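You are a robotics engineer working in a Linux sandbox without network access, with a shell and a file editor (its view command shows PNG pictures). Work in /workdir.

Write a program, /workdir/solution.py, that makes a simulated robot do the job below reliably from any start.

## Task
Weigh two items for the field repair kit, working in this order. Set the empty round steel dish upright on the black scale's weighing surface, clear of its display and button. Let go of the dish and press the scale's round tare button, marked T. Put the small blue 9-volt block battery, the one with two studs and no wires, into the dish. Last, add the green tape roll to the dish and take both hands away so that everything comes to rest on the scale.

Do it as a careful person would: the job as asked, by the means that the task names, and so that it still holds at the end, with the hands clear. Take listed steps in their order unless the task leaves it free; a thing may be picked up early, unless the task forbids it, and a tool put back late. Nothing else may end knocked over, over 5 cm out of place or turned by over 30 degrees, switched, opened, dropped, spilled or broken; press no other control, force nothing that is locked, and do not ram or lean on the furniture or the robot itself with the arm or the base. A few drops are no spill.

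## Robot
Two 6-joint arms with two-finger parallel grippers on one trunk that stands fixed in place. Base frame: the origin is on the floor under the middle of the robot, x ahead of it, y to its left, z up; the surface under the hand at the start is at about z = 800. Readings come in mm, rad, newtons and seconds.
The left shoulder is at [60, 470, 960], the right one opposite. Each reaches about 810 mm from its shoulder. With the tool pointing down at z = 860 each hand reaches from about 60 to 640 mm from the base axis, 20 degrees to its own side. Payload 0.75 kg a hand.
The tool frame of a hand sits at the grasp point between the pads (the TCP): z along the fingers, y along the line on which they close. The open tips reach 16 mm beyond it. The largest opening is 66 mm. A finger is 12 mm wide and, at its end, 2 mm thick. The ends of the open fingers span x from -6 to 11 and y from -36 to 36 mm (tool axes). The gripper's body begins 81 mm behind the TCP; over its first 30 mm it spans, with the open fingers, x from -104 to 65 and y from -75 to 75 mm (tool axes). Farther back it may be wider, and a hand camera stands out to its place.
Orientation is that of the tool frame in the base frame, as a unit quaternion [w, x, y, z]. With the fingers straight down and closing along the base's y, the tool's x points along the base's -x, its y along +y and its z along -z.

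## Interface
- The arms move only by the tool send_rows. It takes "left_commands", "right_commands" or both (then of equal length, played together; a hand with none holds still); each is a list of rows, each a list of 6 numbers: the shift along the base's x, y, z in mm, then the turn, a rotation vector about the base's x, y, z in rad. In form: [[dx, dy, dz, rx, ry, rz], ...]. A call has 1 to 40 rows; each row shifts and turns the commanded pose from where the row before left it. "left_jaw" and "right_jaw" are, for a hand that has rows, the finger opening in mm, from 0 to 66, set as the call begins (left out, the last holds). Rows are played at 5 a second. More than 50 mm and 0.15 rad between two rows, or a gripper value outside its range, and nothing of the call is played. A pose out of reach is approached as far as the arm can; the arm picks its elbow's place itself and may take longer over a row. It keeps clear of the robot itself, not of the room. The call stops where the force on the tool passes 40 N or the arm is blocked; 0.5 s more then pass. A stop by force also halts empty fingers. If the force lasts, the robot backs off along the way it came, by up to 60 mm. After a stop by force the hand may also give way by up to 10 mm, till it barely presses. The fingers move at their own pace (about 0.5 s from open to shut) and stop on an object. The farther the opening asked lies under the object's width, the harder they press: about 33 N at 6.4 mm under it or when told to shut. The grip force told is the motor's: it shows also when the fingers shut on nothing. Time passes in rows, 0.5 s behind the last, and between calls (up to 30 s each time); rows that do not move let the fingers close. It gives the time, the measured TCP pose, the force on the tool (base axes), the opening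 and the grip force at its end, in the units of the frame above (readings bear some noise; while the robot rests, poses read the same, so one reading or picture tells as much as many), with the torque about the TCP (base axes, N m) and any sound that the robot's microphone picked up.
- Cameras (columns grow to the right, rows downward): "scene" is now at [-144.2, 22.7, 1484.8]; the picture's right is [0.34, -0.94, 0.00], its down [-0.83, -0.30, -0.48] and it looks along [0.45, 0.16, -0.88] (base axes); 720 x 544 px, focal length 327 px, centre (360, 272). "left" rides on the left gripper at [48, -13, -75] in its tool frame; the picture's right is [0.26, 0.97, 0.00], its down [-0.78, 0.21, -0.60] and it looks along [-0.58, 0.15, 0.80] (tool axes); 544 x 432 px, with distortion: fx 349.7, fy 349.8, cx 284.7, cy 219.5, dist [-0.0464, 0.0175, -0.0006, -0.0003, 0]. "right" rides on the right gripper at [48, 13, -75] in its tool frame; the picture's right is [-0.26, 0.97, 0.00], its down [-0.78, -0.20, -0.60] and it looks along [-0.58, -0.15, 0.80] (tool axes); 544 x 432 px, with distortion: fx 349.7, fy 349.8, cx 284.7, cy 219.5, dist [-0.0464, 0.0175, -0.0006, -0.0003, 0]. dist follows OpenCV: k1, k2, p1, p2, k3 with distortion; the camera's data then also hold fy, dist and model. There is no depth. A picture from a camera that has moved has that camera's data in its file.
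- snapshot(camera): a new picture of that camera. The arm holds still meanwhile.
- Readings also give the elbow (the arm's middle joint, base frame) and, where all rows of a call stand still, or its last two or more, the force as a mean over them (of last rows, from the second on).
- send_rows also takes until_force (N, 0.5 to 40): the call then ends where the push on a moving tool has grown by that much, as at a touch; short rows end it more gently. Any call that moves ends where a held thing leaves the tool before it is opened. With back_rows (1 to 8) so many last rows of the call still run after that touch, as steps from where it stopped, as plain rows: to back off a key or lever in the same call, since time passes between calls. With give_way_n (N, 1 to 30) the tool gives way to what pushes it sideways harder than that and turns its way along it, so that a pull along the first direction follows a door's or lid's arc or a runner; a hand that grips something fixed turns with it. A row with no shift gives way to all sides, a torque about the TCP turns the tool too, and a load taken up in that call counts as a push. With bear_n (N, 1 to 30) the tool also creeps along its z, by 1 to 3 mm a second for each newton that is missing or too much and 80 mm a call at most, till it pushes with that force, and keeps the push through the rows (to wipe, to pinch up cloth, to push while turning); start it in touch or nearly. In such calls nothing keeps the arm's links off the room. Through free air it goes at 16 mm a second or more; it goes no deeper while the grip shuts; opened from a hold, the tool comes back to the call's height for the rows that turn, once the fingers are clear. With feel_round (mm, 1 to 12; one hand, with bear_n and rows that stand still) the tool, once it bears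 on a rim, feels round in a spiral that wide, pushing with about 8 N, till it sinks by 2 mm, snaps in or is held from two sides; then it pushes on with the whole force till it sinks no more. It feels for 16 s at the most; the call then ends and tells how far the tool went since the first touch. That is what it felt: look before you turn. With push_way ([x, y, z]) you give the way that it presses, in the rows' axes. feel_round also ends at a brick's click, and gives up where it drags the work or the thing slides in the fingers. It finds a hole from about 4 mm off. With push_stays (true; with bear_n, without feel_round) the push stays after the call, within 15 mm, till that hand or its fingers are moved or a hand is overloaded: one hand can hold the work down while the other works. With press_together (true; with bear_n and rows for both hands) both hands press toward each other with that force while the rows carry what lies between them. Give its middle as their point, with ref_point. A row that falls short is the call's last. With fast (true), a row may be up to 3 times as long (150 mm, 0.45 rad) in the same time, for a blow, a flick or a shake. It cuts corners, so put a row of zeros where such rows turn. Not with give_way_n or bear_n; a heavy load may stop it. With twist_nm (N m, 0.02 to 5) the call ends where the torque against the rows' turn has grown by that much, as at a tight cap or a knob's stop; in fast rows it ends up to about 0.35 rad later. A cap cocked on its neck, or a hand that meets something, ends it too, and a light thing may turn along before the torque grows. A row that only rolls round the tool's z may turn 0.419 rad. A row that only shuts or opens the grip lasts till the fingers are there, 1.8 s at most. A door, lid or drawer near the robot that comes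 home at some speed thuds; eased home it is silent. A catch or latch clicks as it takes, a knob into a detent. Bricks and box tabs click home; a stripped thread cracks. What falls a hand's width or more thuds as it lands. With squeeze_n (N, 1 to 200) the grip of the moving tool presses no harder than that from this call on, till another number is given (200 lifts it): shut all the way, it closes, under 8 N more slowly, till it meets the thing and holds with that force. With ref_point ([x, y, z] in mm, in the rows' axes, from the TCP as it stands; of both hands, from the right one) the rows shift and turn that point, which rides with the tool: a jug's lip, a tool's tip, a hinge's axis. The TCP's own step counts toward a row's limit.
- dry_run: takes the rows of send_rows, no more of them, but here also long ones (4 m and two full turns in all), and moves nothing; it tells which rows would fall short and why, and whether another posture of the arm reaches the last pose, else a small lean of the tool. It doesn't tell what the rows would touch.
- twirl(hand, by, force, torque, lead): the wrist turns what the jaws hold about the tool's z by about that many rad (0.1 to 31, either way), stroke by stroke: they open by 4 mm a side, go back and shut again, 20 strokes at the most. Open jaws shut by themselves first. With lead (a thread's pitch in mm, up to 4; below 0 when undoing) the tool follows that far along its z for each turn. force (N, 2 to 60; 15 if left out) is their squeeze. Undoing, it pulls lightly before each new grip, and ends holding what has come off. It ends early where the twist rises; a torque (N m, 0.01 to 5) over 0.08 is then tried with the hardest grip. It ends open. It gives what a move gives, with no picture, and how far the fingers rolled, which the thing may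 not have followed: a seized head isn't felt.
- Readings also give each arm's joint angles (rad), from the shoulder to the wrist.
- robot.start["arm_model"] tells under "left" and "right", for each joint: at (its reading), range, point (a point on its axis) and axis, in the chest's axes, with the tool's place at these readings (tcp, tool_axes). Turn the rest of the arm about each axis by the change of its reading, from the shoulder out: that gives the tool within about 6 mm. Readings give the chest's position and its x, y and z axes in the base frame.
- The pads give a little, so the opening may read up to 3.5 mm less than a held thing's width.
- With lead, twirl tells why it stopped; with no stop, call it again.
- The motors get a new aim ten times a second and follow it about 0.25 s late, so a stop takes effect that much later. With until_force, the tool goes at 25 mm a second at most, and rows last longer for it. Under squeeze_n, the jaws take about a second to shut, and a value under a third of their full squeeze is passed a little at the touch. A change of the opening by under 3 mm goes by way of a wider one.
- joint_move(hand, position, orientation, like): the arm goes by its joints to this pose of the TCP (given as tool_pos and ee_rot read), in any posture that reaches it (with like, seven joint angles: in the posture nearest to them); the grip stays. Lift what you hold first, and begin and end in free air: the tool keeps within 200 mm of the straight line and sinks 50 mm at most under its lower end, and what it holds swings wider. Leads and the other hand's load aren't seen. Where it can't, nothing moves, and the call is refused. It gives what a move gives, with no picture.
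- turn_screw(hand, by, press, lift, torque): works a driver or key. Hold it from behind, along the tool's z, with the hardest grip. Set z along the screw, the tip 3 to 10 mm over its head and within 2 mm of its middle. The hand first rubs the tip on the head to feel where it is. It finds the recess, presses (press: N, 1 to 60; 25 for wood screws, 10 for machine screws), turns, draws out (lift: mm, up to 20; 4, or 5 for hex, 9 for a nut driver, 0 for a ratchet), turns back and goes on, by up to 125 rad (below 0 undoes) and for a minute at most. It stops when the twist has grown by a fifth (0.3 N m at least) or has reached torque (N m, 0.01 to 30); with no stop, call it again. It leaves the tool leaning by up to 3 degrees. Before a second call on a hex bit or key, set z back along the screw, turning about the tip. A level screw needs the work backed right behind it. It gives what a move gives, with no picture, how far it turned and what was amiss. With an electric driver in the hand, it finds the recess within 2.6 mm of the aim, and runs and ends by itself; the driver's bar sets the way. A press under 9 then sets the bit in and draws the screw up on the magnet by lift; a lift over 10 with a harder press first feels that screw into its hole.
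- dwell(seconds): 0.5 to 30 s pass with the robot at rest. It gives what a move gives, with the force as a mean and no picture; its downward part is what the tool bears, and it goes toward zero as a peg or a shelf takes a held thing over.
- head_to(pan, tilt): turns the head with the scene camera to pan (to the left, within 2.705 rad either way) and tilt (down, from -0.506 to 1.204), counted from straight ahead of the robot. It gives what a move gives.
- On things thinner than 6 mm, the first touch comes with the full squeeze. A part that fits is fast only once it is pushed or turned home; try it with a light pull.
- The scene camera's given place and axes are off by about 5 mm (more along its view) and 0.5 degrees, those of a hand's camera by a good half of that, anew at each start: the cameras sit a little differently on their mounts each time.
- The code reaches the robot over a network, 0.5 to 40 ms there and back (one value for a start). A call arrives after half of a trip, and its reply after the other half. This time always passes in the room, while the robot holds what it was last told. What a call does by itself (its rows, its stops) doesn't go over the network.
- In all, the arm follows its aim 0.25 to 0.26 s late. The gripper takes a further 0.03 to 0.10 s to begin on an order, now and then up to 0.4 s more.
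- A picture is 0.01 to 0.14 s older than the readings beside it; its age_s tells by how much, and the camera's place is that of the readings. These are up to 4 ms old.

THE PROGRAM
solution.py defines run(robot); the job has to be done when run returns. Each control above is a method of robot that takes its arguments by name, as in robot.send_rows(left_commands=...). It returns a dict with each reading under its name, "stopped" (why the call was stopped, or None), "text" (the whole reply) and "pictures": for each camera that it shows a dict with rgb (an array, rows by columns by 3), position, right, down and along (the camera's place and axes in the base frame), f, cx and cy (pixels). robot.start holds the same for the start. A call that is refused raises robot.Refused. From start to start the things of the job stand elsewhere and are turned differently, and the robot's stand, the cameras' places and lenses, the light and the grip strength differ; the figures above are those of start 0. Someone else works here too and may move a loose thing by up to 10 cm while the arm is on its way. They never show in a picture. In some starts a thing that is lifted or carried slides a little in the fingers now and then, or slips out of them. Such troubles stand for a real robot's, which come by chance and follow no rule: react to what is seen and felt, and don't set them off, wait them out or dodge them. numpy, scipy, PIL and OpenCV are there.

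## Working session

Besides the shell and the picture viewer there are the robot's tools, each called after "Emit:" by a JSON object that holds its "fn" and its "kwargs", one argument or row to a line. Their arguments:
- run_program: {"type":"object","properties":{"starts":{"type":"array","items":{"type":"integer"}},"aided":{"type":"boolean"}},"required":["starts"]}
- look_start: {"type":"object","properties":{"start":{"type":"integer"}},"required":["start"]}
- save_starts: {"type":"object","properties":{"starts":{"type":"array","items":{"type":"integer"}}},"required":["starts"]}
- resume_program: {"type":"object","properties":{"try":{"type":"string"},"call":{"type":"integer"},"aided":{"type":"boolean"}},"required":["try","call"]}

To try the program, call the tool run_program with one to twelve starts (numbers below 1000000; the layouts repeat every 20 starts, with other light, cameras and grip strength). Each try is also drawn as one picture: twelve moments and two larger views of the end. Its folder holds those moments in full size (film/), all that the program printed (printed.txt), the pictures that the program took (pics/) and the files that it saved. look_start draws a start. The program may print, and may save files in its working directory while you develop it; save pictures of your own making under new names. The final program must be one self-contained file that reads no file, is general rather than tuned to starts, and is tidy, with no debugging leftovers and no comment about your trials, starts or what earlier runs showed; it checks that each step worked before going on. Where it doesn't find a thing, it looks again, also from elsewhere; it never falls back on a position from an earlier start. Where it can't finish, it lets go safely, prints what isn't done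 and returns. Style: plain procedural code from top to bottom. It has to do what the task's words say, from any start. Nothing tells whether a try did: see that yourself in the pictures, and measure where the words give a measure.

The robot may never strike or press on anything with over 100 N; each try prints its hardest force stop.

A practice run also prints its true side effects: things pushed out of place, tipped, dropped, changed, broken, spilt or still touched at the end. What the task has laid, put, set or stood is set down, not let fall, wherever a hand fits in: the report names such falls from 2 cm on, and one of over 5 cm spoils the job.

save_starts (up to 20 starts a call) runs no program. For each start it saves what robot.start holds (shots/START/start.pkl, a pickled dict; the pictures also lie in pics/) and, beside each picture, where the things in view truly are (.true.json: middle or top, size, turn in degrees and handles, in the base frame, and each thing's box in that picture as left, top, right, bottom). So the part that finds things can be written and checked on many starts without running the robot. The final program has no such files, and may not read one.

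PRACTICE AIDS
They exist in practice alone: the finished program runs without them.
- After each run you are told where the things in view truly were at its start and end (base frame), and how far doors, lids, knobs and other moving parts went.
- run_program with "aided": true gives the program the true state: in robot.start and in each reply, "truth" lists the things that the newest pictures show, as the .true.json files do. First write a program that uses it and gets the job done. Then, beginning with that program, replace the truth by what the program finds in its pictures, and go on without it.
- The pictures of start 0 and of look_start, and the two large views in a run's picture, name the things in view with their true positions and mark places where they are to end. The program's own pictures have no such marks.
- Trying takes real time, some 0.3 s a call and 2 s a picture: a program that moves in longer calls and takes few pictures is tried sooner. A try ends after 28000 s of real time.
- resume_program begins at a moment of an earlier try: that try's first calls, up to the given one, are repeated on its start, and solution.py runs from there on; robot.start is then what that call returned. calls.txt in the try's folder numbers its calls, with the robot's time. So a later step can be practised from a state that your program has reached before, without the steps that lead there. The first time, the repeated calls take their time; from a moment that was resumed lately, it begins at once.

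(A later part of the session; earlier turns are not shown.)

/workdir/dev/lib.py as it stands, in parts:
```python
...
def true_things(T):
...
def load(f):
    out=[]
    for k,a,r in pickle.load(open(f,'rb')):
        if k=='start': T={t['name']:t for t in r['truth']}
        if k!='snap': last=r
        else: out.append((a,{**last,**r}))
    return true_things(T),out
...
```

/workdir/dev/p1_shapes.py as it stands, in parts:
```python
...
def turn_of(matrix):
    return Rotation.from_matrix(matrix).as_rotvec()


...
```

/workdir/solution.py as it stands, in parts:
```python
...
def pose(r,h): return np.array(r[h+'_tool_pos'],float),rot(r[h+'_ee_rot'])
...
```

```bash
cd /workdir; cat dev/p3_scene.py; cat dev/lib.py; cat dev/t_scene.py; cat dev/probe_base.py; cat dev/mont.py
```

```text
# ---------------------------------------------------------------- finding things from the head

def on_plane(view, pixels, height):
    rays = np.c_[(pixels - view.centre) / view.focal, np.ones(len(pixels))] @ view.pose[1].T
    return view.pose[0] + rays * ((height - view.pose[0][2]) / rays[:, 2:])


def in_range(points):
    distances = [np.linalg.norm((points - shoulder)[..., :2], axis=-1) for shoulder in SHOULDER.values()]
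    return (np.minimum(*distances) < 760) & (points[..., 0] > 150)


def support(things, kind, points):
    """The height of what a thing of this kind would rest on at these points."""
    heights = np.full(points.shape[:-1], BENCH)
    if kind != "scale" and "scale" in things:
        scale = things["scale"]
        over = (np.abs(apply(inverse(scale.pose), points))[..., :2] < scale.half[:2]).all(-1)
        heights[over] = scale.pose[0][2] + scale.half[2]
    if kind in ("battery", "tape") and "dish" in things:
        dish = things["dish"]
        over = np.linalg.norm((points - dish.pose[0])[..., :2], axis=-1) < DISH_FOOT
        heights[over] = dish.pose[0][2] - dish.half[2] + DISH_SHEET
    return heights


def postures(things, kind, place):
    """The ways in which a thing can rest at this place."""
    a, b, c = HALF[kind]
    yaws = [turn(yaw * UP) for yaw in np.arange(0, np.pi, np.pi / 12)]
    foot = np.r_[place[:2], support(things, kind, place[None])]
    if kind == "battery":
        return [new_thing(kind, (foot + half[2] * UP, yaw), half)
                for half in ((a, b, c), (c, a, b), (c, b, a)) for yaw in yaws]
    flat = [new_thing(kind, (foot + c * UP, np.eye(3)))]
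    if kind == "tape":
        return flat + [new_thing(kind, (foot + a * UP, yaw @ turn([np.pi / 2, 0, 0]))) for yaw in yaws]
    return flat


def ring_places(view, things):
    """The few places where the picture looks most like the dish."""
    places = grid(1200, 5)
    places = places[in_range(places)]
    places[:, 2] = support(things, "dish", places) + HALF["dish"][2]
    middle = places.mean(0)
    scores = match(view, slopes(view, 1.2), trace(view, new_thing("dish", (middle, np.eye(3)))), places - middle)
    peaks = []
    for _ in range(5):
        peaks.append(places[scores.argmax()])
        scores[np.linalg.norm(places - peaks[-1], axis=1) < 25] = -1
    return peaks


def patch_places(view, things, kind):
    """The places of patches that could be the scale's display, the battery or the tape."""
    if kind == "scale":
        grey = view.signals[GREY]
        ground = cv2.morphologyEx(grey, cv2.MORPH_OPEN, np.ones((17, 17), np.uint8))
        mask = (grey > 2 * ground + 10) & (ground < 0.4 * np.percentile(grey, 80))
        core, sizes = mask, (500, 2500)
    else:
        hue = view.signals[BLUE_HUE if kind == "battery" else GREEN_HUE] / view.light
        mask = cv2.morphologyEx((hue > 0.48).astype(np.uint8), cv2.MORPH_CLOSE, np.ones((5, 5), np.uint8))
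        core, sizes = hue > 0.66, (100, 3200) if kind == "battery" else (200, 5000)
    count, labels, stats, middles = cv2.connectedComponentsWithStats(mask.astype(np.uint8))
    cored = np.bincount(labels[core], minlength=count) > 2
    places = on_plane(view, middles, support(things, kind, on_plane(view, middles, BENCH + 30))[:, None] + 18)
    depths = apply(inverse(view.pose), places)[:, 2]
    areas = stats[:, cv2.CC_STAT_AREA] * (depths / view.focal[0]) ** 2
    return places[cored & in_range(places) & (depths > 0) & (areas > sizes[0]) & (areas < sizes[1])]


def search(view, things, kind):
    """The best match for a thing in a picture of the scene camera, or None."""
    least, reach = {"scale": (0.55, 9), "dish": (0.66, 9), "battery": (0.3, 18), "tape": (0.3, 21)}[kind]
    anchor = things.get(kind, things.get("dish"))
    best, best_merit = None, -1.0
    for place in ring_places(view, things) if kind == "dish" else patch_places(view, things, kind):
        if kind == "scale":
            turns = [turn(yaw * UP) for yaw in np.arange(0, 2 * np.pi, np.pi / 36)]
            guesses = [new_thing(kind, (place - axes @ DISPLAY, axes)) for axes in turns]
        else:
            guesses = postures(things, kind, place)
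        seen = sight(view, guesses, grid(reach, 2.25), (20, 20, 1e-3, 1e-5, 1e-5, 0.1), 1.2, (2, 2, 2))
        merit = seen.score
        if kind in ("battery", "tape") and anchor:
            merit -= np.linalg.norm(seen.pose[0] - anchor.pose[0]) / 1500
        if kind == "battery" and has_wires(view, seen):
            merit -= 0.4
        CANDS.append((kind,seen,merit))
        if seen.score > least and merit > best_merit:
            best, best_merit = seen, merit
    return best


import glob,pickle,json,sys
exec(''.join(open(f).read() for f in sorted(glob.glob('/workdir/dev/p[0-9]_*.py'))))
np.set_printoptions(suppress=True,precision=1,linewidth=200)
NAMES={'scale':'parts scale','dish':'parts dish','battery':'block battery','tape':'insulating tape'}
def true_things(T):
    if isinstance(T,list): T={t['name']:t for t in T}
    out={}
    for k,n in NAMES.items():
        if n not in T:
            if k=='scale' and 'parts scale pan' in T: out[k]=new_thing(k,(np.array(T['parts scale pan']['top'])-PAN,np.eye(3)))
            continue
        t=T[n]; p=np.array(t['centre'],float); p[2]=t['foot_top_z'][0]+HALF[k][2]
        out[k]=new_thing(k,(p,turn(UP*np.radians(t['yaw']+(90 if k=='scale' else 0)))))
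    return out
def rot(q): return Rotation.from_quat([q[1],q[2],q[3],q[0]]).as_matrix()
def load(f):
    out=[]
    for k,a,r in pickle.load(open(f,'rb')):
        if k=='start': T={t['name']:t for t in r['truth']}
        if k!='snap': last=r
        else: out.append((a,{**last,**r}))
    return true_things(T),out
def draw(im,view,thing,col=(255,0,0),s=1):
    for u in project(view,trace(view,thing).points):
        if abs(u).max()<2000: cv2.circle(im,tuple(np.round((u+.5)*s-.5).astype(int).tolist()),1,col,-1)
def sheet(ims,cols,out='/tmp/a.png',sc=1):
    ims=[cv2.resize(i,None,fx=sc,fy=sc,interpolation=cv2.INTER_AREA) for i in ims]
    while len(ims)%cols: ims.append(ims[0]*0)
    cv2.imwrite(out,np.vstack([np.hstack(ims[i:i+cols]) for i in range(0,len(ims),cols)])[...,::-1])
exec(open('/workdir/dev/lib.py').read())
import time
for i in (range(20) if len(sys.argv)<2 else map(int,sys.argv[1:])):
    st=pickle.load(open(f'shots/{i}/start.pkl','rb')); T=true_things(json.load(open(f'shots/{i}/pics/000_scene.true.json'))['things'])
    v=make_view(st['pictures']['scene']); th={}; o=f'{i:2d}'; t0=time.time()
    for k in HALF:
        CANDS=[]
        f=search(v,th,k)
        if f is None: o+=f' | {k} NONE'; continue
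        th[k]=f; y=np.degrees(turn_of(f.pose[1]@T[k].pose[1].T))[2]
        oth=[w for _,c,w in CANDS if np.linalg.norm(c.pose[0]-f.pose[0])>30]; m=[w for _,c,w in CANDS if c is f][0]
        o+=f' | {k[:2]} {np.round(f.pose[0]-T[k].pose[0]).astype(int).tolist()} {(y+90)%180-90 if k=="battery" else y if k=="scale" else 0:.0f} s{f.score:.2f} ({m:.2f}/{max(oth+[-1]):.2f})'
    print(o,'%.1fs'%(time.time()-t0))
import numpy as np, pickle, time
from scipy.spatial.transform import Rotation as Rot
SH={'left':np.array([60.,470,960]),'right':np.array([60.,-470,960])}
LOG=[]
def rot(q): return Rot.from_quat([q[1],q[2],q[3],q[0]]).as_matrix()
def pose(r,h): return np.array(r[h+'_tool_pos'],float),rot(r[h+'_ee_rot'])
def orient(head,tilt=0.0,side=0.0):
    R=np.diag([-1.,1,-1])
    return Rot.from_euler('z',head).as_matrix()@Rot.from_euler('y',-tilt).as_matrix()@Rot.from_euler('x',side).as_matrix()@R
def heading(h,p): d=p-SH[h]; return np.arctan2(d[1],d[0])
class S: pass
def init(robot):
    S.robot=robot; S.r=robot.start; S.cmd={h:pose(robot.start,h) for h in SH}
    LOG.append(('start',None,dict(robot.start)))
def rows(h,p,R,step=30,n=None,**kw):
    p0,R0=S.cmd[h]
    dv=Rot.from_matrix(R@R0.T).as_rotvec(); dp=np.array(p)-p0
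    n=n or max(1,int(np.ceil(max(np.linalg.norm(dp)/step,np.linalg.norm(dv)/0.12))))
    t=time.time()
    r=S.robot.send_rows(**{h+'_commands':[[*(dp/n),*(dv/n)]]*n},**kw)
    S.cmd[h]=(np.array(p,float),R); S.r=r
    pm,Rm=pose(r,h)
    print(h,'n',n,'t %.1f'%r['time_s'],'cmd',np.round(p,1),'err',np.round(pm-p,1),np.round(np.degrees(Rot.from_matrix(Rm@R.T).as_rotvec()),1),'F',r[h+'_force'],'w',r[h+'_gripper_width'],r[h+'_grip_force'],r['stopped'],list(r.get('pictures',{})))
    LOG.append(('rows',(h,np.array(p),R),dict(r)))
    return r
def snap(c):
    r=S.robot.snapshot(camera=c); LOG.append(('snap',c,dict(r))); return r
def save(): pickle.dump(LOG,open('log.pkl','wb'))
def truth(r,name):
    return [t for t in r['truth'] if t['name']==name][0]
import sys,glob
from PIL import Image, ImageDraw
def mont(files,out,cols=4,sc=0.75):
    ims=[Image.open(f).convert('RGB') for f in files]
    w,h=int(544*sc),int(432*sc)
    im=Image.new('RGB',(w*cols,h*((len(ims)+cols-1)//cols)))
    for k,(i,f) in enumerate(zip(ims,files)):
        i=i.resize((w,h),Image.LANCZOS); ImageDraw.Draw(i).text((3,3),f.split('/')[-1],fill=(255,255,0))
        im.paste(i,((k%cols)*w,(k//cols)*h))
    im.save(out)
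if __name__=='__main__':
    mont(sys.argv[4:],sys.argv[1],int(sys.argv[2]),float(sys.argv[3]))
```

View /workdir/start0/pics/000_scene.png

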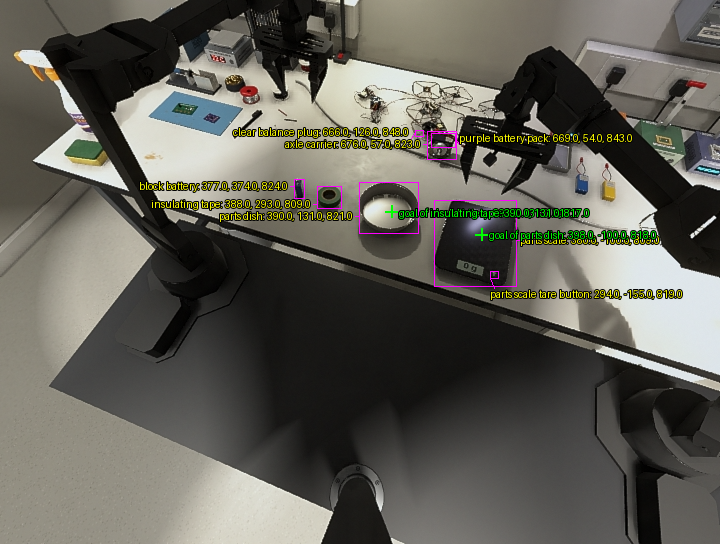

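```bash
cd /workdir; cat solution.py; ls runs/003_start0 runs/003_start0/pics; cat runs/003_start0/printed.txt | cut -c1-220 | head -60; python3 - <<'E'
exec(open('dev/lib.py').read())
for i in range(20):
    T=true_things(json.load(open(f'shots/{i}/pics/000_scene.true.json'))['things'])
    st=pickle.load(open(f'shots/{i}/start.pkl','rb'))
    print(i,{k:T[k].pose[0][:2].round().astype(int).tolist() for k in T}, round(np.degrees(turn_of(T['battery'].pose[1])[2])), st['left_tool_pos'],st['right_tool_pos'], st['chest position'], st['head pan, tilt'])
E
```

```text
import numpy as np, pickle, time
from scipy.spatial.transform import Rotation as Rot
SH={'left':np.array([60.,470,960]),'right':np.array([60.,-470,960])}
LOG=[]
def rot(q): return Rot.from_quat([q[1],q[2],q[3],q[0]]).as_matrix()
def pose(r,h): return np.array(r[h+'_tool_pos'],float),rot(r[h+'_ee_rot'])
def orient(head,tilt=0.0,side=0.0):
    R=np.diag([-1.,1,-1])
    return Rot.from_euler('z',head).as_matrix()@Rot.from_euler('y',-tilt).as_matrix()@Rot.from_euler('x',side).as_matrix()@R
def heading(h,p): d=p-SH[h]; return np.arctan2(d[1],d[0])
class S: pass
def init(robot):
    S.robot=robot; S.r=robot.start; S.cmd={h:pose(robot.start,h) for h in SH}
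    LOG.append(('start',None,dict(robot.start)))
def rows(h,p,R,step=30,n=None,**kw):
    p0,R0=S.cmd[h]
    dv=Rot.from_matrix(R@R0.T).as_rotvec(); dp=np.array(p)-p0
    n=n or max(1,int(np.ceil(max(np.linalg.norm(dp)/step,np.linalg.norm(dv)/0.12))))
    t=time.time()
    r=S.robot.send_rows(**{h+'_commands':[[*(dp/n),*(dv/n)]]*n},**kw)
    S.cmd[h]=(np.array(p,float),R); S.r=r
    pm,Rm=pose(r,h)
    print(h,'n',n,'t %.1f'%r['time_s'],'cmd',np.round(p,1),'err',np.round(pm-p,1),np.round(np.degrees(Rot.from_matrix(Rm@R.T).as_rotvec()),1),'F',r[h+'_force'],'w',r[h+'_gripper_width'],r[h+'_grip_force'],r['stopped'],list(r.get('pictures',{})))
    LOG.append(('rows',(h,np.array(p),R),dict(r)))
    return r
def snap(c):
    r=S.robot.snapshot(camera=c); LOG.append(('snap',c,dict(r))); return r
def save(): pickle.dump(LOG,open('log.pkl','wb'))
def truth(r,name):
    return [t for t in r['truth'] if t['name']==name][0]
def settle(h,p,R,n=6):
    for i in range(n):
        pm,Rm=pose(S.r,h); pc,Rc=S.cmd[h]
        e=p-pm; er=Rot.from_matrix(R@Rm.T)
        print('   settle err',np.round(-e,1),np.round(-np.degrees(er.as_rotvec()),1))
        if i<n-1: rows(h,pc+e,er.as_matrix()@Rc,n=1)
def run(robot):
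    init(robot)
    T={t['name']:np.array(t.get('centre',t.get('top'))) for t in robot.start['truth']}
    rows('right',np.array([330,-150,1000.]),orient(1.57))
    rows('right',np.array([330,-40,930.]),orient(1.57,0.9))
    rows('left',np.array([330,130,960.]),orient(-1.57)); snap('right')
    rows('left',np.array([330,130,960.]),orient(-1.57),left_jaw=20,n=4); snap('right')
    rows('left',np.array([330,130,960.]),orient(0),left_jaw=66); snap('right')
    rows('left',np.array([300,400,1000.]),orient(-0.3))
    c=T['parts dish']
    R=orient(1.3,0.6); rows('right',c-R[:,2]*150+[0,0,0],R); snap('right')
    R=orient(1.3,0.6); rows('right',c-R[:,2]*200+[-15,-60,-60],R); snap('right')
    rows('right',np.array([300,-300,1000.]),orient(0.5))
    for name in ('insulating tape','parts dish'):
        c=T[name]; R=orient(heading('left',c),0.2)
        for d in (150,70):
            p=c-R[:,2]*d+[0,0,20]; rows('left',p,R); settle('left',p,R); snap('left')
        for dp in ([4,0,0],[-8,0,0],[4,4,0],[0,-8,0]):
            p=p+dp; rows('left',S.cmd['left'][0]+dp,S.cmd['left'][1]); settle('left',p,R,4); snap('left')
        rows('left',p+[0,0,80],R)
    save()
runs/003_start0:
calls.txt
film
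film.png
log.pkl
pics
printed.txt
solution.py

runs/003_start0/pics:
000_left.json
000_left.png
000_right.json
000_right.png
000_scene.json
000_scene.png
005_right.json
005_right.png
007_right.json
007_right.png
010_right.json
010_right.png
013_right.json
013_right.png
016_right.json
016_right.png
025_left.json
025_left.png
033_left.json
033_left.png
038_left.json
038_left.png
044_left.json
044_left.png
050_left.json
050_left.png
055_left.json
055_left.png
064_left.json
064_left.png
072_left.json
072_left.png
078_left.json
078_left.png
083_left.json
083_left.png
089_left.json
089_left.png
094_left.json
094_left.png
right n 14 t 3.4 cmd [ 330. -150. 1000.] err [-0.2  2.  -2.3] [-1.1  2.5 -0.1] F [11.9, 14.8, 3.7] w 66.3 0.1 None []
right n 8 t 5.5 cmd [330. -40. 930.] err [-1.8 -0.9 10.7] [-0.1  0.5  1.6] F [2.3, 2.7, 5.5] w 66.3 0.1 None []
left n 14 t 8.8 cmd [330. 130. 960.] err [-1.9  5.4  0.7] [-0.1  1.1  0.4] F [-8.8, 12.8, -2.3] w 65.9 0.1 None []
left n 4 t 10.4 cmd [330. 130. 960.] err [-1.   4.1  0.7] [-0.1  0.9  0.1] F [-8.3, 12.4, -2.4] w 20.4 0.1 None []
left n 14 t 13.8 cmd [330. 130. 960.] err [-1.   2.7 -0.2] [ 0.5 -0.5 -0.2] F [-2.5, 3.2, 0.3] w 65.8 0.1 None []
left n 10 t 16.3 cmd [ 300.  400. 1000.] err [-0.7 -1.9  1.5] [-0.1  0.  -0.2] F [12.4, -4.5, 1.0] w 65.8 0.0 None []
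right n 4 t 17.7 cmd [367.3  49.4 944.8] err [-2.2 -6.6  3.6] [0.6 1.6 0.5] F [-10.5, -14.9, -2.0] w 66.3 0.1 None []
right n 4 t 19.0 cmd [344.8 -37.8 926.1] err [-2.1 -0.3 -6.6] [-0.9  2.1  1. ] F [10.4, 13.2, -2.2] w 66.3 0.1 None []
right n 10 t 21.6 cmd [ 300. -300. 1000.] err [1.5 0.9 2.4] [1.  0.6 0.4] F [10.8, 7.7, 2.1] w 66.3 0.0 None []
left n 4 t 22.9 cmd [361.8 307.2 976. ] err [-6.9  5.1  3.2] [-0.1  0.1  0.4] F [-9.4, 6.6, -3.6] w 65.8 0.1 None []
   settle err [-6.9  5.1  3.2] [-0.1  0.1  0.4]
left n 1 t 23.6 cmd [368.6 302.  972.8] err [-5.4  5.6  3.9] [-0.3 -0.2  0.2] F [-11.1, 6.2, -3.8] w 65.8 0.0 None []
   settle err [1.4 0.4 0.7] [-0.2 -0.3 -0.3]
left n 1 t 24.4 cmd [367.2 301.6 972.1] err [-4.2  4.4  4.1] [-0.4 -0.6 -0.1] F [-8.7, 6.6, -4.2] w 65.8 0.0 None []
   settle err [ 1.2 -1.2  0.2] [-0.1 -0.4 -0.3]
left n 1 t 25.1 cmd [366.  302.7 971.9] err [-3.9  3.8  3.6] [-0.3 -0.2  0.1] F [-11.0, 6.5, -4.4] w 65.8 0.1 None []
   settle err [ 0.3 -0.7 -0.5] [0.1 0.3 0.2]
left n 1 t 25.8 cmd [365.7 303.4 972.4] err [-3.2  2.4  3.4] [-0.5  0.  -0.1] F [-0.4, -1.7, 2.5] w 65.8 0.1 None []
   settle err [ 0.7 -1.4 -0.2] [-0.2  0.3 -0.2]
left n 1 t 26.6 cmd [364.9 304.7 972.7] err [-1.3  1.6  3.2] [-0.6 -0.  -0.4] F [5.3, -1.9, 4.3] w 65.8 0.1 None []
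   settle err [ 1.8 -0.9 -0.1] [-0.  -0.  -0.3]
left n 3 t 27.7 cmd [375.8 299.6 897.6] err [-1.3  3.   9.3] [-0.7 -0.7  0.1] F [0.2, -2.1, 5.1] w 65.8 0.1 None []
   settle err [-1.3  3.   9.3] [-0.7 -0.7  0.1]
left n 1 t 28.5 cmd [377.  296.6 888.3] err [-2.8  5.2  6.5] [-0.7 -0.3  0.2] F [-6.6, 4.2, 2.5] w 65.8 0.1 None []
   settle err [-1.6  2.2 -2.8] [0.  0.3 0.1]
left n 1 t 29.2 cmd [378.6 294.4 891.1] err [-3.3  5.3  4.1] [-0.6 -0.2 -0.1] F [-10.4, 7.1, -1.2] w 65.8 0.1 None []
   settle err [-0.5  0.1 -2.4] [ 0.1  0.2 -0.3]
left n 1 t 29.9 cmd [379.  294.3 893.5] err [-3.9  5.1  2.3] [-0.4  0.1 -0.2] F [-8.9, 5.9, -3.0] w 65.8 0.1 None []
   settle err [-0.7 -0.2 -1.8] [ 0.1  0.3 -0.1]
left n 1 t 30.6 cmd [379.7 294.5 895.3] err [-4.1  4.2  1.1] [-0.1  0.3  0. ] F [-4.9, 1.1, -0.2] w 65.8 0.1 None []
   settle err [-0.2 -0.9 -1.2] [0.3 0.1 0.2]
left n 1 t 31.4 cmd [379.9 295.4 896.5] err [-4.2  3.2 -0. ] [0.2 0.4 0.1] F [-6.0, 2.8, -3.7] w 65.8 0.0 None []
   settle err [-0.1 -1.  -1.1] [0.3 0.1 0.1]
left n 1 t 32.1 cmd [383.9 295.4 896.5] err [-5.5  3.   2.2] [-0.   0.1 -0. ] F [-11.0, 5.2, -1.9] w 65.8 0.0 None []
   settle err [-1.4 -1.2  1.1] [ 0.1 -0.2 -0. ]
left n 1 t 32.9 cmd [385.2 296.6 895.4] err [-5.2  2.1  4.1] [-0.2 -0.1 -0.1] F [-10.1, 3.5, 1.0] w 65.8 0.1 None []
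   settle err [ 0.2 -0.9  1.9] [-0.2 -0.2 -0.1]
left n 1 t 33.6 cmd [385.  297.5 893.5] err [-3.1  1.9  5.6] [-0.5 -0.6 -0.1] F [-4.2, 0.8, 5.0] w 65.8 0.1 None []
   settle err [ 2.1 -0.2  1.5] [-0.3 -0.4 -0.1]
left n 1 t 34.3 cmd [382.9 297.7 892. ] err [-1.5  1.9  5.3] [-0.7 -0.9 -0.2] F [-4.0, 2.5, 3.0] w 65.8 0.0 None []
   settle err [ 1.6 -0.  -0.3] [-0.1 -0.3 -0.1]
left n 1 t 35.1 cmd [374.9 297.7 892. ] err [-1.5  2.8 -1. ] [-0.3  0.2 -0.2] F [9.8, -3.4, 0.5] w 65.8 0.1 None []
   settle err [ 1.6  0.9 -6.6] [ 0.2  0.7 -0. ]
left n 1 t 35.8 cmd [373.2 296.8 898.6] err [-2.   2.3 -4.3] [-0.1  0.7 -0.1] F [12.9, -7.0, -3.8] w 65.8 0.1 None []
   settle err [-0.6 -0.5 -3.3] [0.2 0.5 0.1]
left n 1 t 36.6 cmd [373.8 297.3 902. ] err [-2.4  1.8 -5.9] [-0.   0.9 -0. ] F [11.4, -5.2, -5.0] w 65.8 0.0 None []
   settle err [-0.4 -0.5 -1.5] [0.1 0.2 0.1]
left n 1 t 37.3 cmd [374.1 297.9 903.5] err [-2.6  1.6 -5.5] [ 0.1  0.8 -0. ] F [10.9, -5.0, -5.7] w 65.8 0.1 None []
   settle err [-0.3 -0.1  0.4] [ 0.2 -0.1 -0. ]
left n 1 t 38.1 cmd [378.1 301.9 903.5] err [-4.9  1.7 -5.6] [ 0.3  0.9 -0. ] F [1.1, -2.0, -7.1] w 65.8 0.3 None []
   settle err [-2.6 -0.   0.3] [ 0.3  0.  -0. ]
left n 1 t 38.8 cmd [380.7 301.9 903.2] err [-6.1  2.7 -4.5] [ 0.4  0.9 -0. ] F [-4.4, 0.5, -5.4] w 65.8 0.1 None []
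   settle err [-1.2  1.   1.1] [ 0.2 -0.1 -0. ]
left n 1 t 39.5 cmd [381.9 300.9 902.1] err [-6.9  2.9 -2.9] [0.  0.9 0. ] F [-2.9, 0.7, -2.9] w 65.8 0.0 None []
   settle err [-0.8  0.2  1.6] [-0.4  0.1  0. ]
left n 1 t 40.3 cmd [382.6 300.7 900.5] err [-5.3  3.5  0. ] [-0.2  0.5 -0.3] F [-7.7, 3.3, -2.2] w 65.8 0.0 None []
   settle err [1.5 0.6 2.9] [-0.3 -0.4 -0.3]
left n 1 t 41.0 cmd [382.6 292.7 900.5] err [-4.1  5.   2.7] [-0.4  0.1  0.1] F [-11.0, 7.4, -0.7] w 65.8 0.0 None []
   settle err [2.7 2.1 5.6] [-0.4 -0.9  0.1]
left n 1 t 41.8 cmd [379.9 290.6 894.9] err [-3.   3.8  2.9] [-0.5 -0.1  0.2] F [-10.0, 7.0, -0.8] w 65.8 0.0 None []
0 {'scale': [380, -100], 'dish': [390, 131], 'battery': [377, 374], 'tape': [388, 293]} 22 [442.1, 364.4, 1056.4] [350.4, -52.4, 1025.7] [-0.2, 0.0, 959.9] [0.347, 1.072]
1 {'scale': [380, -150], 'dish': [311, 55], 'battery': [348, 205], 'tape': [377, 345]} -93 [372.4, 191.5, 1028.0] [279.8, -76.4, 1057.2] [-0.1, 0.0, 960.0] [-0.082, 1.009]
2 {'scale': [430, -150], 'dish': [480, 94], 'battery': [385, 300], 'tape': [528, 245]} 96 [382.9, 268.3, 1028.8] [278.0, -82.0, 1084.1] [0.1, -0.0, 960.0] [0.003, 0.84]
3 {'scale': [380, -50], 'dish': [405, 147], 'battery': [325, 417], 'tape': [409, 370]} 27 [375.8, 409.9, 1052.2] [289.8, -5.0, 1026.1] [0.2, -0.1, 960.1] [0.351, 1.045]
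4 {'scale': [380, -150], 'dish': [287, 84], 'battery': [372, 213], 'tape': [413, 311]} -163 [356.9, 269.6, 1072.0] [346.0, -75.4, 1026.1] [0.0, 0.2, 960.1] [0.15, 1.101]
5 {'scale': [380, -150], 'dish': [351, 44], 'battery': [354, 343], 'tape': [435, 253]} 56 [283.3, 213.0, 1143.1] [334.7, -114.3, 1027.3] [0.1, 0.0, 959.9] [0.229, 0.862]
6 {'scale': [430, -50], 'dish': [428, 184], 'battery': [314, 186], 'tape': [488, 409]} -1 [332.0, 334.0, 1154.0] [353.6, -16.9, 1025.8] [0.0, -0.2, 960.1] [0.417, 1.038]
7 {'scale': [380, -100], 'dish': [380, 95], 'battery': [256, 173], 'tape': [354, 254]} -124 [370.0, 195.5, 1027.9] [339.2, -100.2, 1027.6] [0.1, 0.0, 960.2] [-0.084, 0.883]
8 {'scale': [380, -100], 'dish': [400, 110], 'battery': [420, 340], 'tape': [335, 290]} -157 [343.8, 238.2, 1067.4] [353.9, -18.5, 1025.3] [-0.0, 0.1, 959.9] [0.099, 0.81]
9 {'scale': [380, -50], 'dish': [439, 149], 'battery': [395, 275], 'tape': [375, 373]} 41 [383.5, 365.3, 1057.4] [351.5, -43.8, 1025.6] [-0.0, -0.0, 960.0] [0.073, 0.819]
10 {'scale': [380, -100], 'dish': [333, 110], 'battery': [352, 301], 'tape': [346, 380]} 126 [353.8, 310.2, 1070.9] [290.1, -10.2, 1060.8] [0.0, -0.1, 960.0] [0.208, 1.082]
11 {'scale': [380, -100], 'dish': [334, 128], 'battery': [361, 296], 'tape': [465, 388]} 140 [281.8, 215.2, 1125.8] [352.8, -29.2, 1026.7] [-0.1, 0.1, 960.2] [0.339, 1.058]
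12 {'scale': [380, -100], 'dish': [336, 121], 'battery': [325, 363], 'tape': [427, 311]} 59 [314.8, 275.2, 1135.4] [289.0, -20.6, 1053.5] [0.1, -0.1, 960.0] [0.23, 1.051]
13 {'scale': [380, -200], 'dish': [302, -7], 'battery': [251, 293], 'tape': [459, 85]} 142 [336.7, 108.7, 1026.9] [261.6, -125.3, 1099.8] [-0.1, -0.2, 960.1] [-0.101, 1.145]
14 {'scale': [380, -100], 'dish': [444, 98], 'battery': [267, 327], 'tape': [372, 355]} 55 [338.3, 245.9, 1057.3] [284.9, -52.4, 1070.1] [-0.1, -0.1, 960.1] [0.195, 0.784]
15 {'scale': [380, -50], 'dish': [325, 160], 'battery': [250, 434], 'tape': [454, 431]} 53 [342.7, 449.8, 1143.9] [395.9, -471.1, 1036.5] [-0.1, 0.2, 960.0] [0.286, 0.953]
16 {'scale': [430, -50], 'dish': [374, 171], 'battery': [313, 392], 'tape': [537, 262]} 42 [354.0, 341.1, 1079.3] [289.0, -9.9, 1026.4] [-0.1, -0.2, 960.0] [0.321, 0.908]
17 {'scale': [380, -50], 'dish': [299, 193], 'battery': [418, 302], 'tape': [399, 424]} 31 [304.0, 403.9, 1068.9] [353.9, -14.5, 1025.0] [0.2, -0.1, 959.8] [0.18, 1.049]
18 {'scale': [380, -150], 'dish': [369, 54], 'battery': [301, 345], 'tape': [312, 200]} -171 [298.3, 191.5, 1128.2] [341.7, -93.1, 1027.5] [0.0, 0.1, 960.0] [-0.005, 1.058]
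19 {'scale': [430, -100], 'dish': [494, 98], 'battery': [361, 158], 'tape': [425, 251]} 60 [355.4, 221.0, 1076.8] [285.4, -50.8, 1047.2] [0.0, -0.1, 960.0] [-0.152, 0.904]
```

```bash
cd /workdir; python3 - <<'E'
import json,pickle
T=json.load(open('shots/0/pics/000_scene.true.json'))
print(T.keys())
for t in T['things']: print(t)
st=pickle.load(open('shots/0/start.pkl','rb'))
print(st.keys()); print(json.dumps(st['arm_model']['left'])[:1500])
print({k:v for k,v in st['pictures']['left'].items() if k!='rgb'})
E
cat runs/003_start0/calls.txt | head -5
```

```text
dict_keys(['time_s', 'things'])
{'name': 'parts dish', 'centre': [390.0, 131.0, 821.0], 'size': [150.0, 146.0, 42.0], 'yaw': 83.0, 'tilt': 0, 'foot_top_z': [800.0, 842.0], 'box': [359, 182, 418, 233]}
{'name': 'parts scale pan', 'top': [398.0, -100.0, 818.0], 'size': [146.0, 140.0], 'yaw': -90.0}
{'name': 'parts scale tare button', 'centre': [294.0, -155.0, 819.0], 'handles': [[294.0, -155.0, 821.0]], 'moves': 'slides', 'axis': [0.0, 0.0, -1.0], 'now': -0.0, 'shut_open': [0.0, 2.0], 'box': [490, 271, 498, 278]}
{'name': 'block battery', 'centre': [377.0, 374.0, 824.0], 'size': [26.0, 18.0, 48.0], 'yaw': 22.0, 'tilt': 0, 'foot_top_z': [800.0, 848.0], 'box': [294, 179, 304, 198]}
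{'name': 'insulating tape', 'centre': [388.0, 293.0, 809.0], 'size': [62.0, 62.0, 19.0], 'yaw': 179.0, 'tilt': 0, 'foot_top_z': [800.0, 819.0], 'box': [317, 186, 341, 208]}
{'name': 'parts scale', 'centre': [380.0, -100.0, 809.0], 'size': [170.0, 220.0, 18.0], 'yaw': -90.0, 'tilt': 0, 'foot_top_z': [800.0, 818.0], 'box': [434, 200, 516, 286]}
{'name': 'red battery plug', 'centre': [658.0, -9.0, 846.0], 'size': [7.0, 4.0, 18.0], 'yaw': 162.0, 'tilt': 82, 'foot_top_z': [843.0, 849.0]}
{'name': 'black shrink sleeve', 'centre': [645.0, 530.0, 802.0], 'size': [5.0, 40.0, 4.0], 'yaw': 10.0, 'tilt': 0, 'foot_top_z': [800.0, 804.0]}
{'name': 'black pack lead', 'centre': [674.0, 47.0, 851.0], 'corners': [[681.0, 90.0, 850.0], [681.0, 90.0, 850.0], [660.0, -1.0, 847.0], [660.0, -1.0, 847.0]], 'top_z': 853.0}
{'name': 'red pack lead', 'centre': [675.0, 47.0, 852.0], 'corners': [[677.0, 91.0, 851.0], [677.0, 91.0, 851.0], [662.0, -2.0, 847.0], [662.0, -2.0, 847.0]], 'top_z': 855.0}
{'name': 'purple battery pack', 'centre': [669.0, 54.0, 843.0], 'size': [63.0, 28.0, 16.0], 'yaw': -88.0, 'tilt': 0, 'foot_top_z': [835.0, 851.0], 'box': [431, 133, 455, 147]}
{'name': 'red encoder power wire', 'centre': [738.0, 303.0, 814.0], 'corners': [[751.0, 287.0, 810.0], [721.0, 321.0, 818.0], [718.0, 321.0, 817.0], [745.0, 279.0, 803.0]], 'top_z': 818.0}
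{'name': 'clear balance plug', 'centre': [666.0, 126.0, 848.0], 'size': [18.0, 7.0, 21.0], 'yaw': -151.0, 'tilt': 86, 'foot_top_z': [844.0, 853.0], 'box': [415, 130, 423, 136]}
{'name': 'black encoder power wire', 'centre': [741.0, 308.0, 812.0], 'corners': [[753.0, 294.0, 810.0], [726.0, 324.0, 814.0], [719.0, 321.0, 816.0], [747.0, 282.0, 803.0]], 'top_z': 816.0}
{'name': 'motor phase socket', 'centre': [748.0, 295.0, 822.0], 'size': [6.0, 3.0, 6.0], 'yaw': 118.0, 'tilt': 91, 'foot_top_z': [820.0, 824.0]}
{'name': 'axle carrier', 'centre': [676.0, 57.0, 823.0], 'size': [72.0, 100.0, 47.0], 'yaw': -89.0, 'tilt': 0, 'foot_top_z': [800.0, 847.0], 'box': [427, 131, 456, 159]}
dict_keys(['stopped', 'text', 'time_s', 'left_tool_pos', 'left_ee_rot', 'left_force', 'left_torque', 'left_gripper_width', 'left_grip_force', 'left_joint angles', 'left_elbow', 'right_tool_pos', 'right_ee_rot', 'right_force', 'right_torque', 'right_gripper_width', 'right_grip_force', 'right_joint angles', 'right_elbow', 'chest position', 'chest axes', 'head pan, tilt', 'pictures', 'arm_model'])
{"at": [0.26948, 0.13212, 0.0, 1.41703, 0.00087, 1.60431, 0.26704], "range": [[-3.05433, 3.05433], [-1.81514, 1.22173], [0.0, 0.0], [0.03491, 3.10669], [-3.05433, 3.05433], [-1.8326, 2.19911], [-3.05433, 3.05433]], "point": [[60.0, 470.0, -48.0], [60.0, 470.0, 0.0], [60.0, 470.0, 0.0], [155.0, 443.8, 289.5], [347.7, 390.5, 293.9], [444.1, 363.9, 296.0], [442.9, 364.2, 191.3]], "axis": [[0.0, 0.0, -1.0], [0.2662, 0.9639, 0.0], [0.0, 0.0, 0.0], [0.2662, 0.9639, 0.0], [-0.9637, 0.2661, -0.0216], [0.2662, 0.9639, -0.0008], [0.0117, -0.0024, 0.9999]], "slides": [false, false, false, false, false, false, false], "tcp": [441.8, 364.4, 96.3], "tool_axes": [[-0.9999, 0.0016, 0.0109], [0.0016, 1.0, 0.0024], [-0.0109, 0.0024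, -0.9999]]}
{'position': array([ 394.2,  351.5, 1131.5]), 'right': array([-0.2542,  0.9671,  0.0047]), 'down': array([0.7823, 0.2028, 0.589 ]), 'along': array([ 0.5687,  0.1534, -0.8082]), 'f': 349.7, 'cx': 284.7, 'cy': 219.5, 'fy': 349.8, 'dist': array([-0.0464,  0.0175, -0.0006, -0.0003,  0.    ]), 'model': 'radial', 'age_s': 0.033}
1 3.4 s send_rows
2 5.5 s send_rows
3 8.8 s send_rows
4 8.9 s snapshot
5 10.4 s send_rows
```

```bash
cd /workdir; python3 dev/mont.py /tmp/a.png 3 0.9 runs/003_start0/pics/{025,033,064,072}_left.png runs/003_start0/pics/{005,013}_right.png
```

```text
(no output)
```

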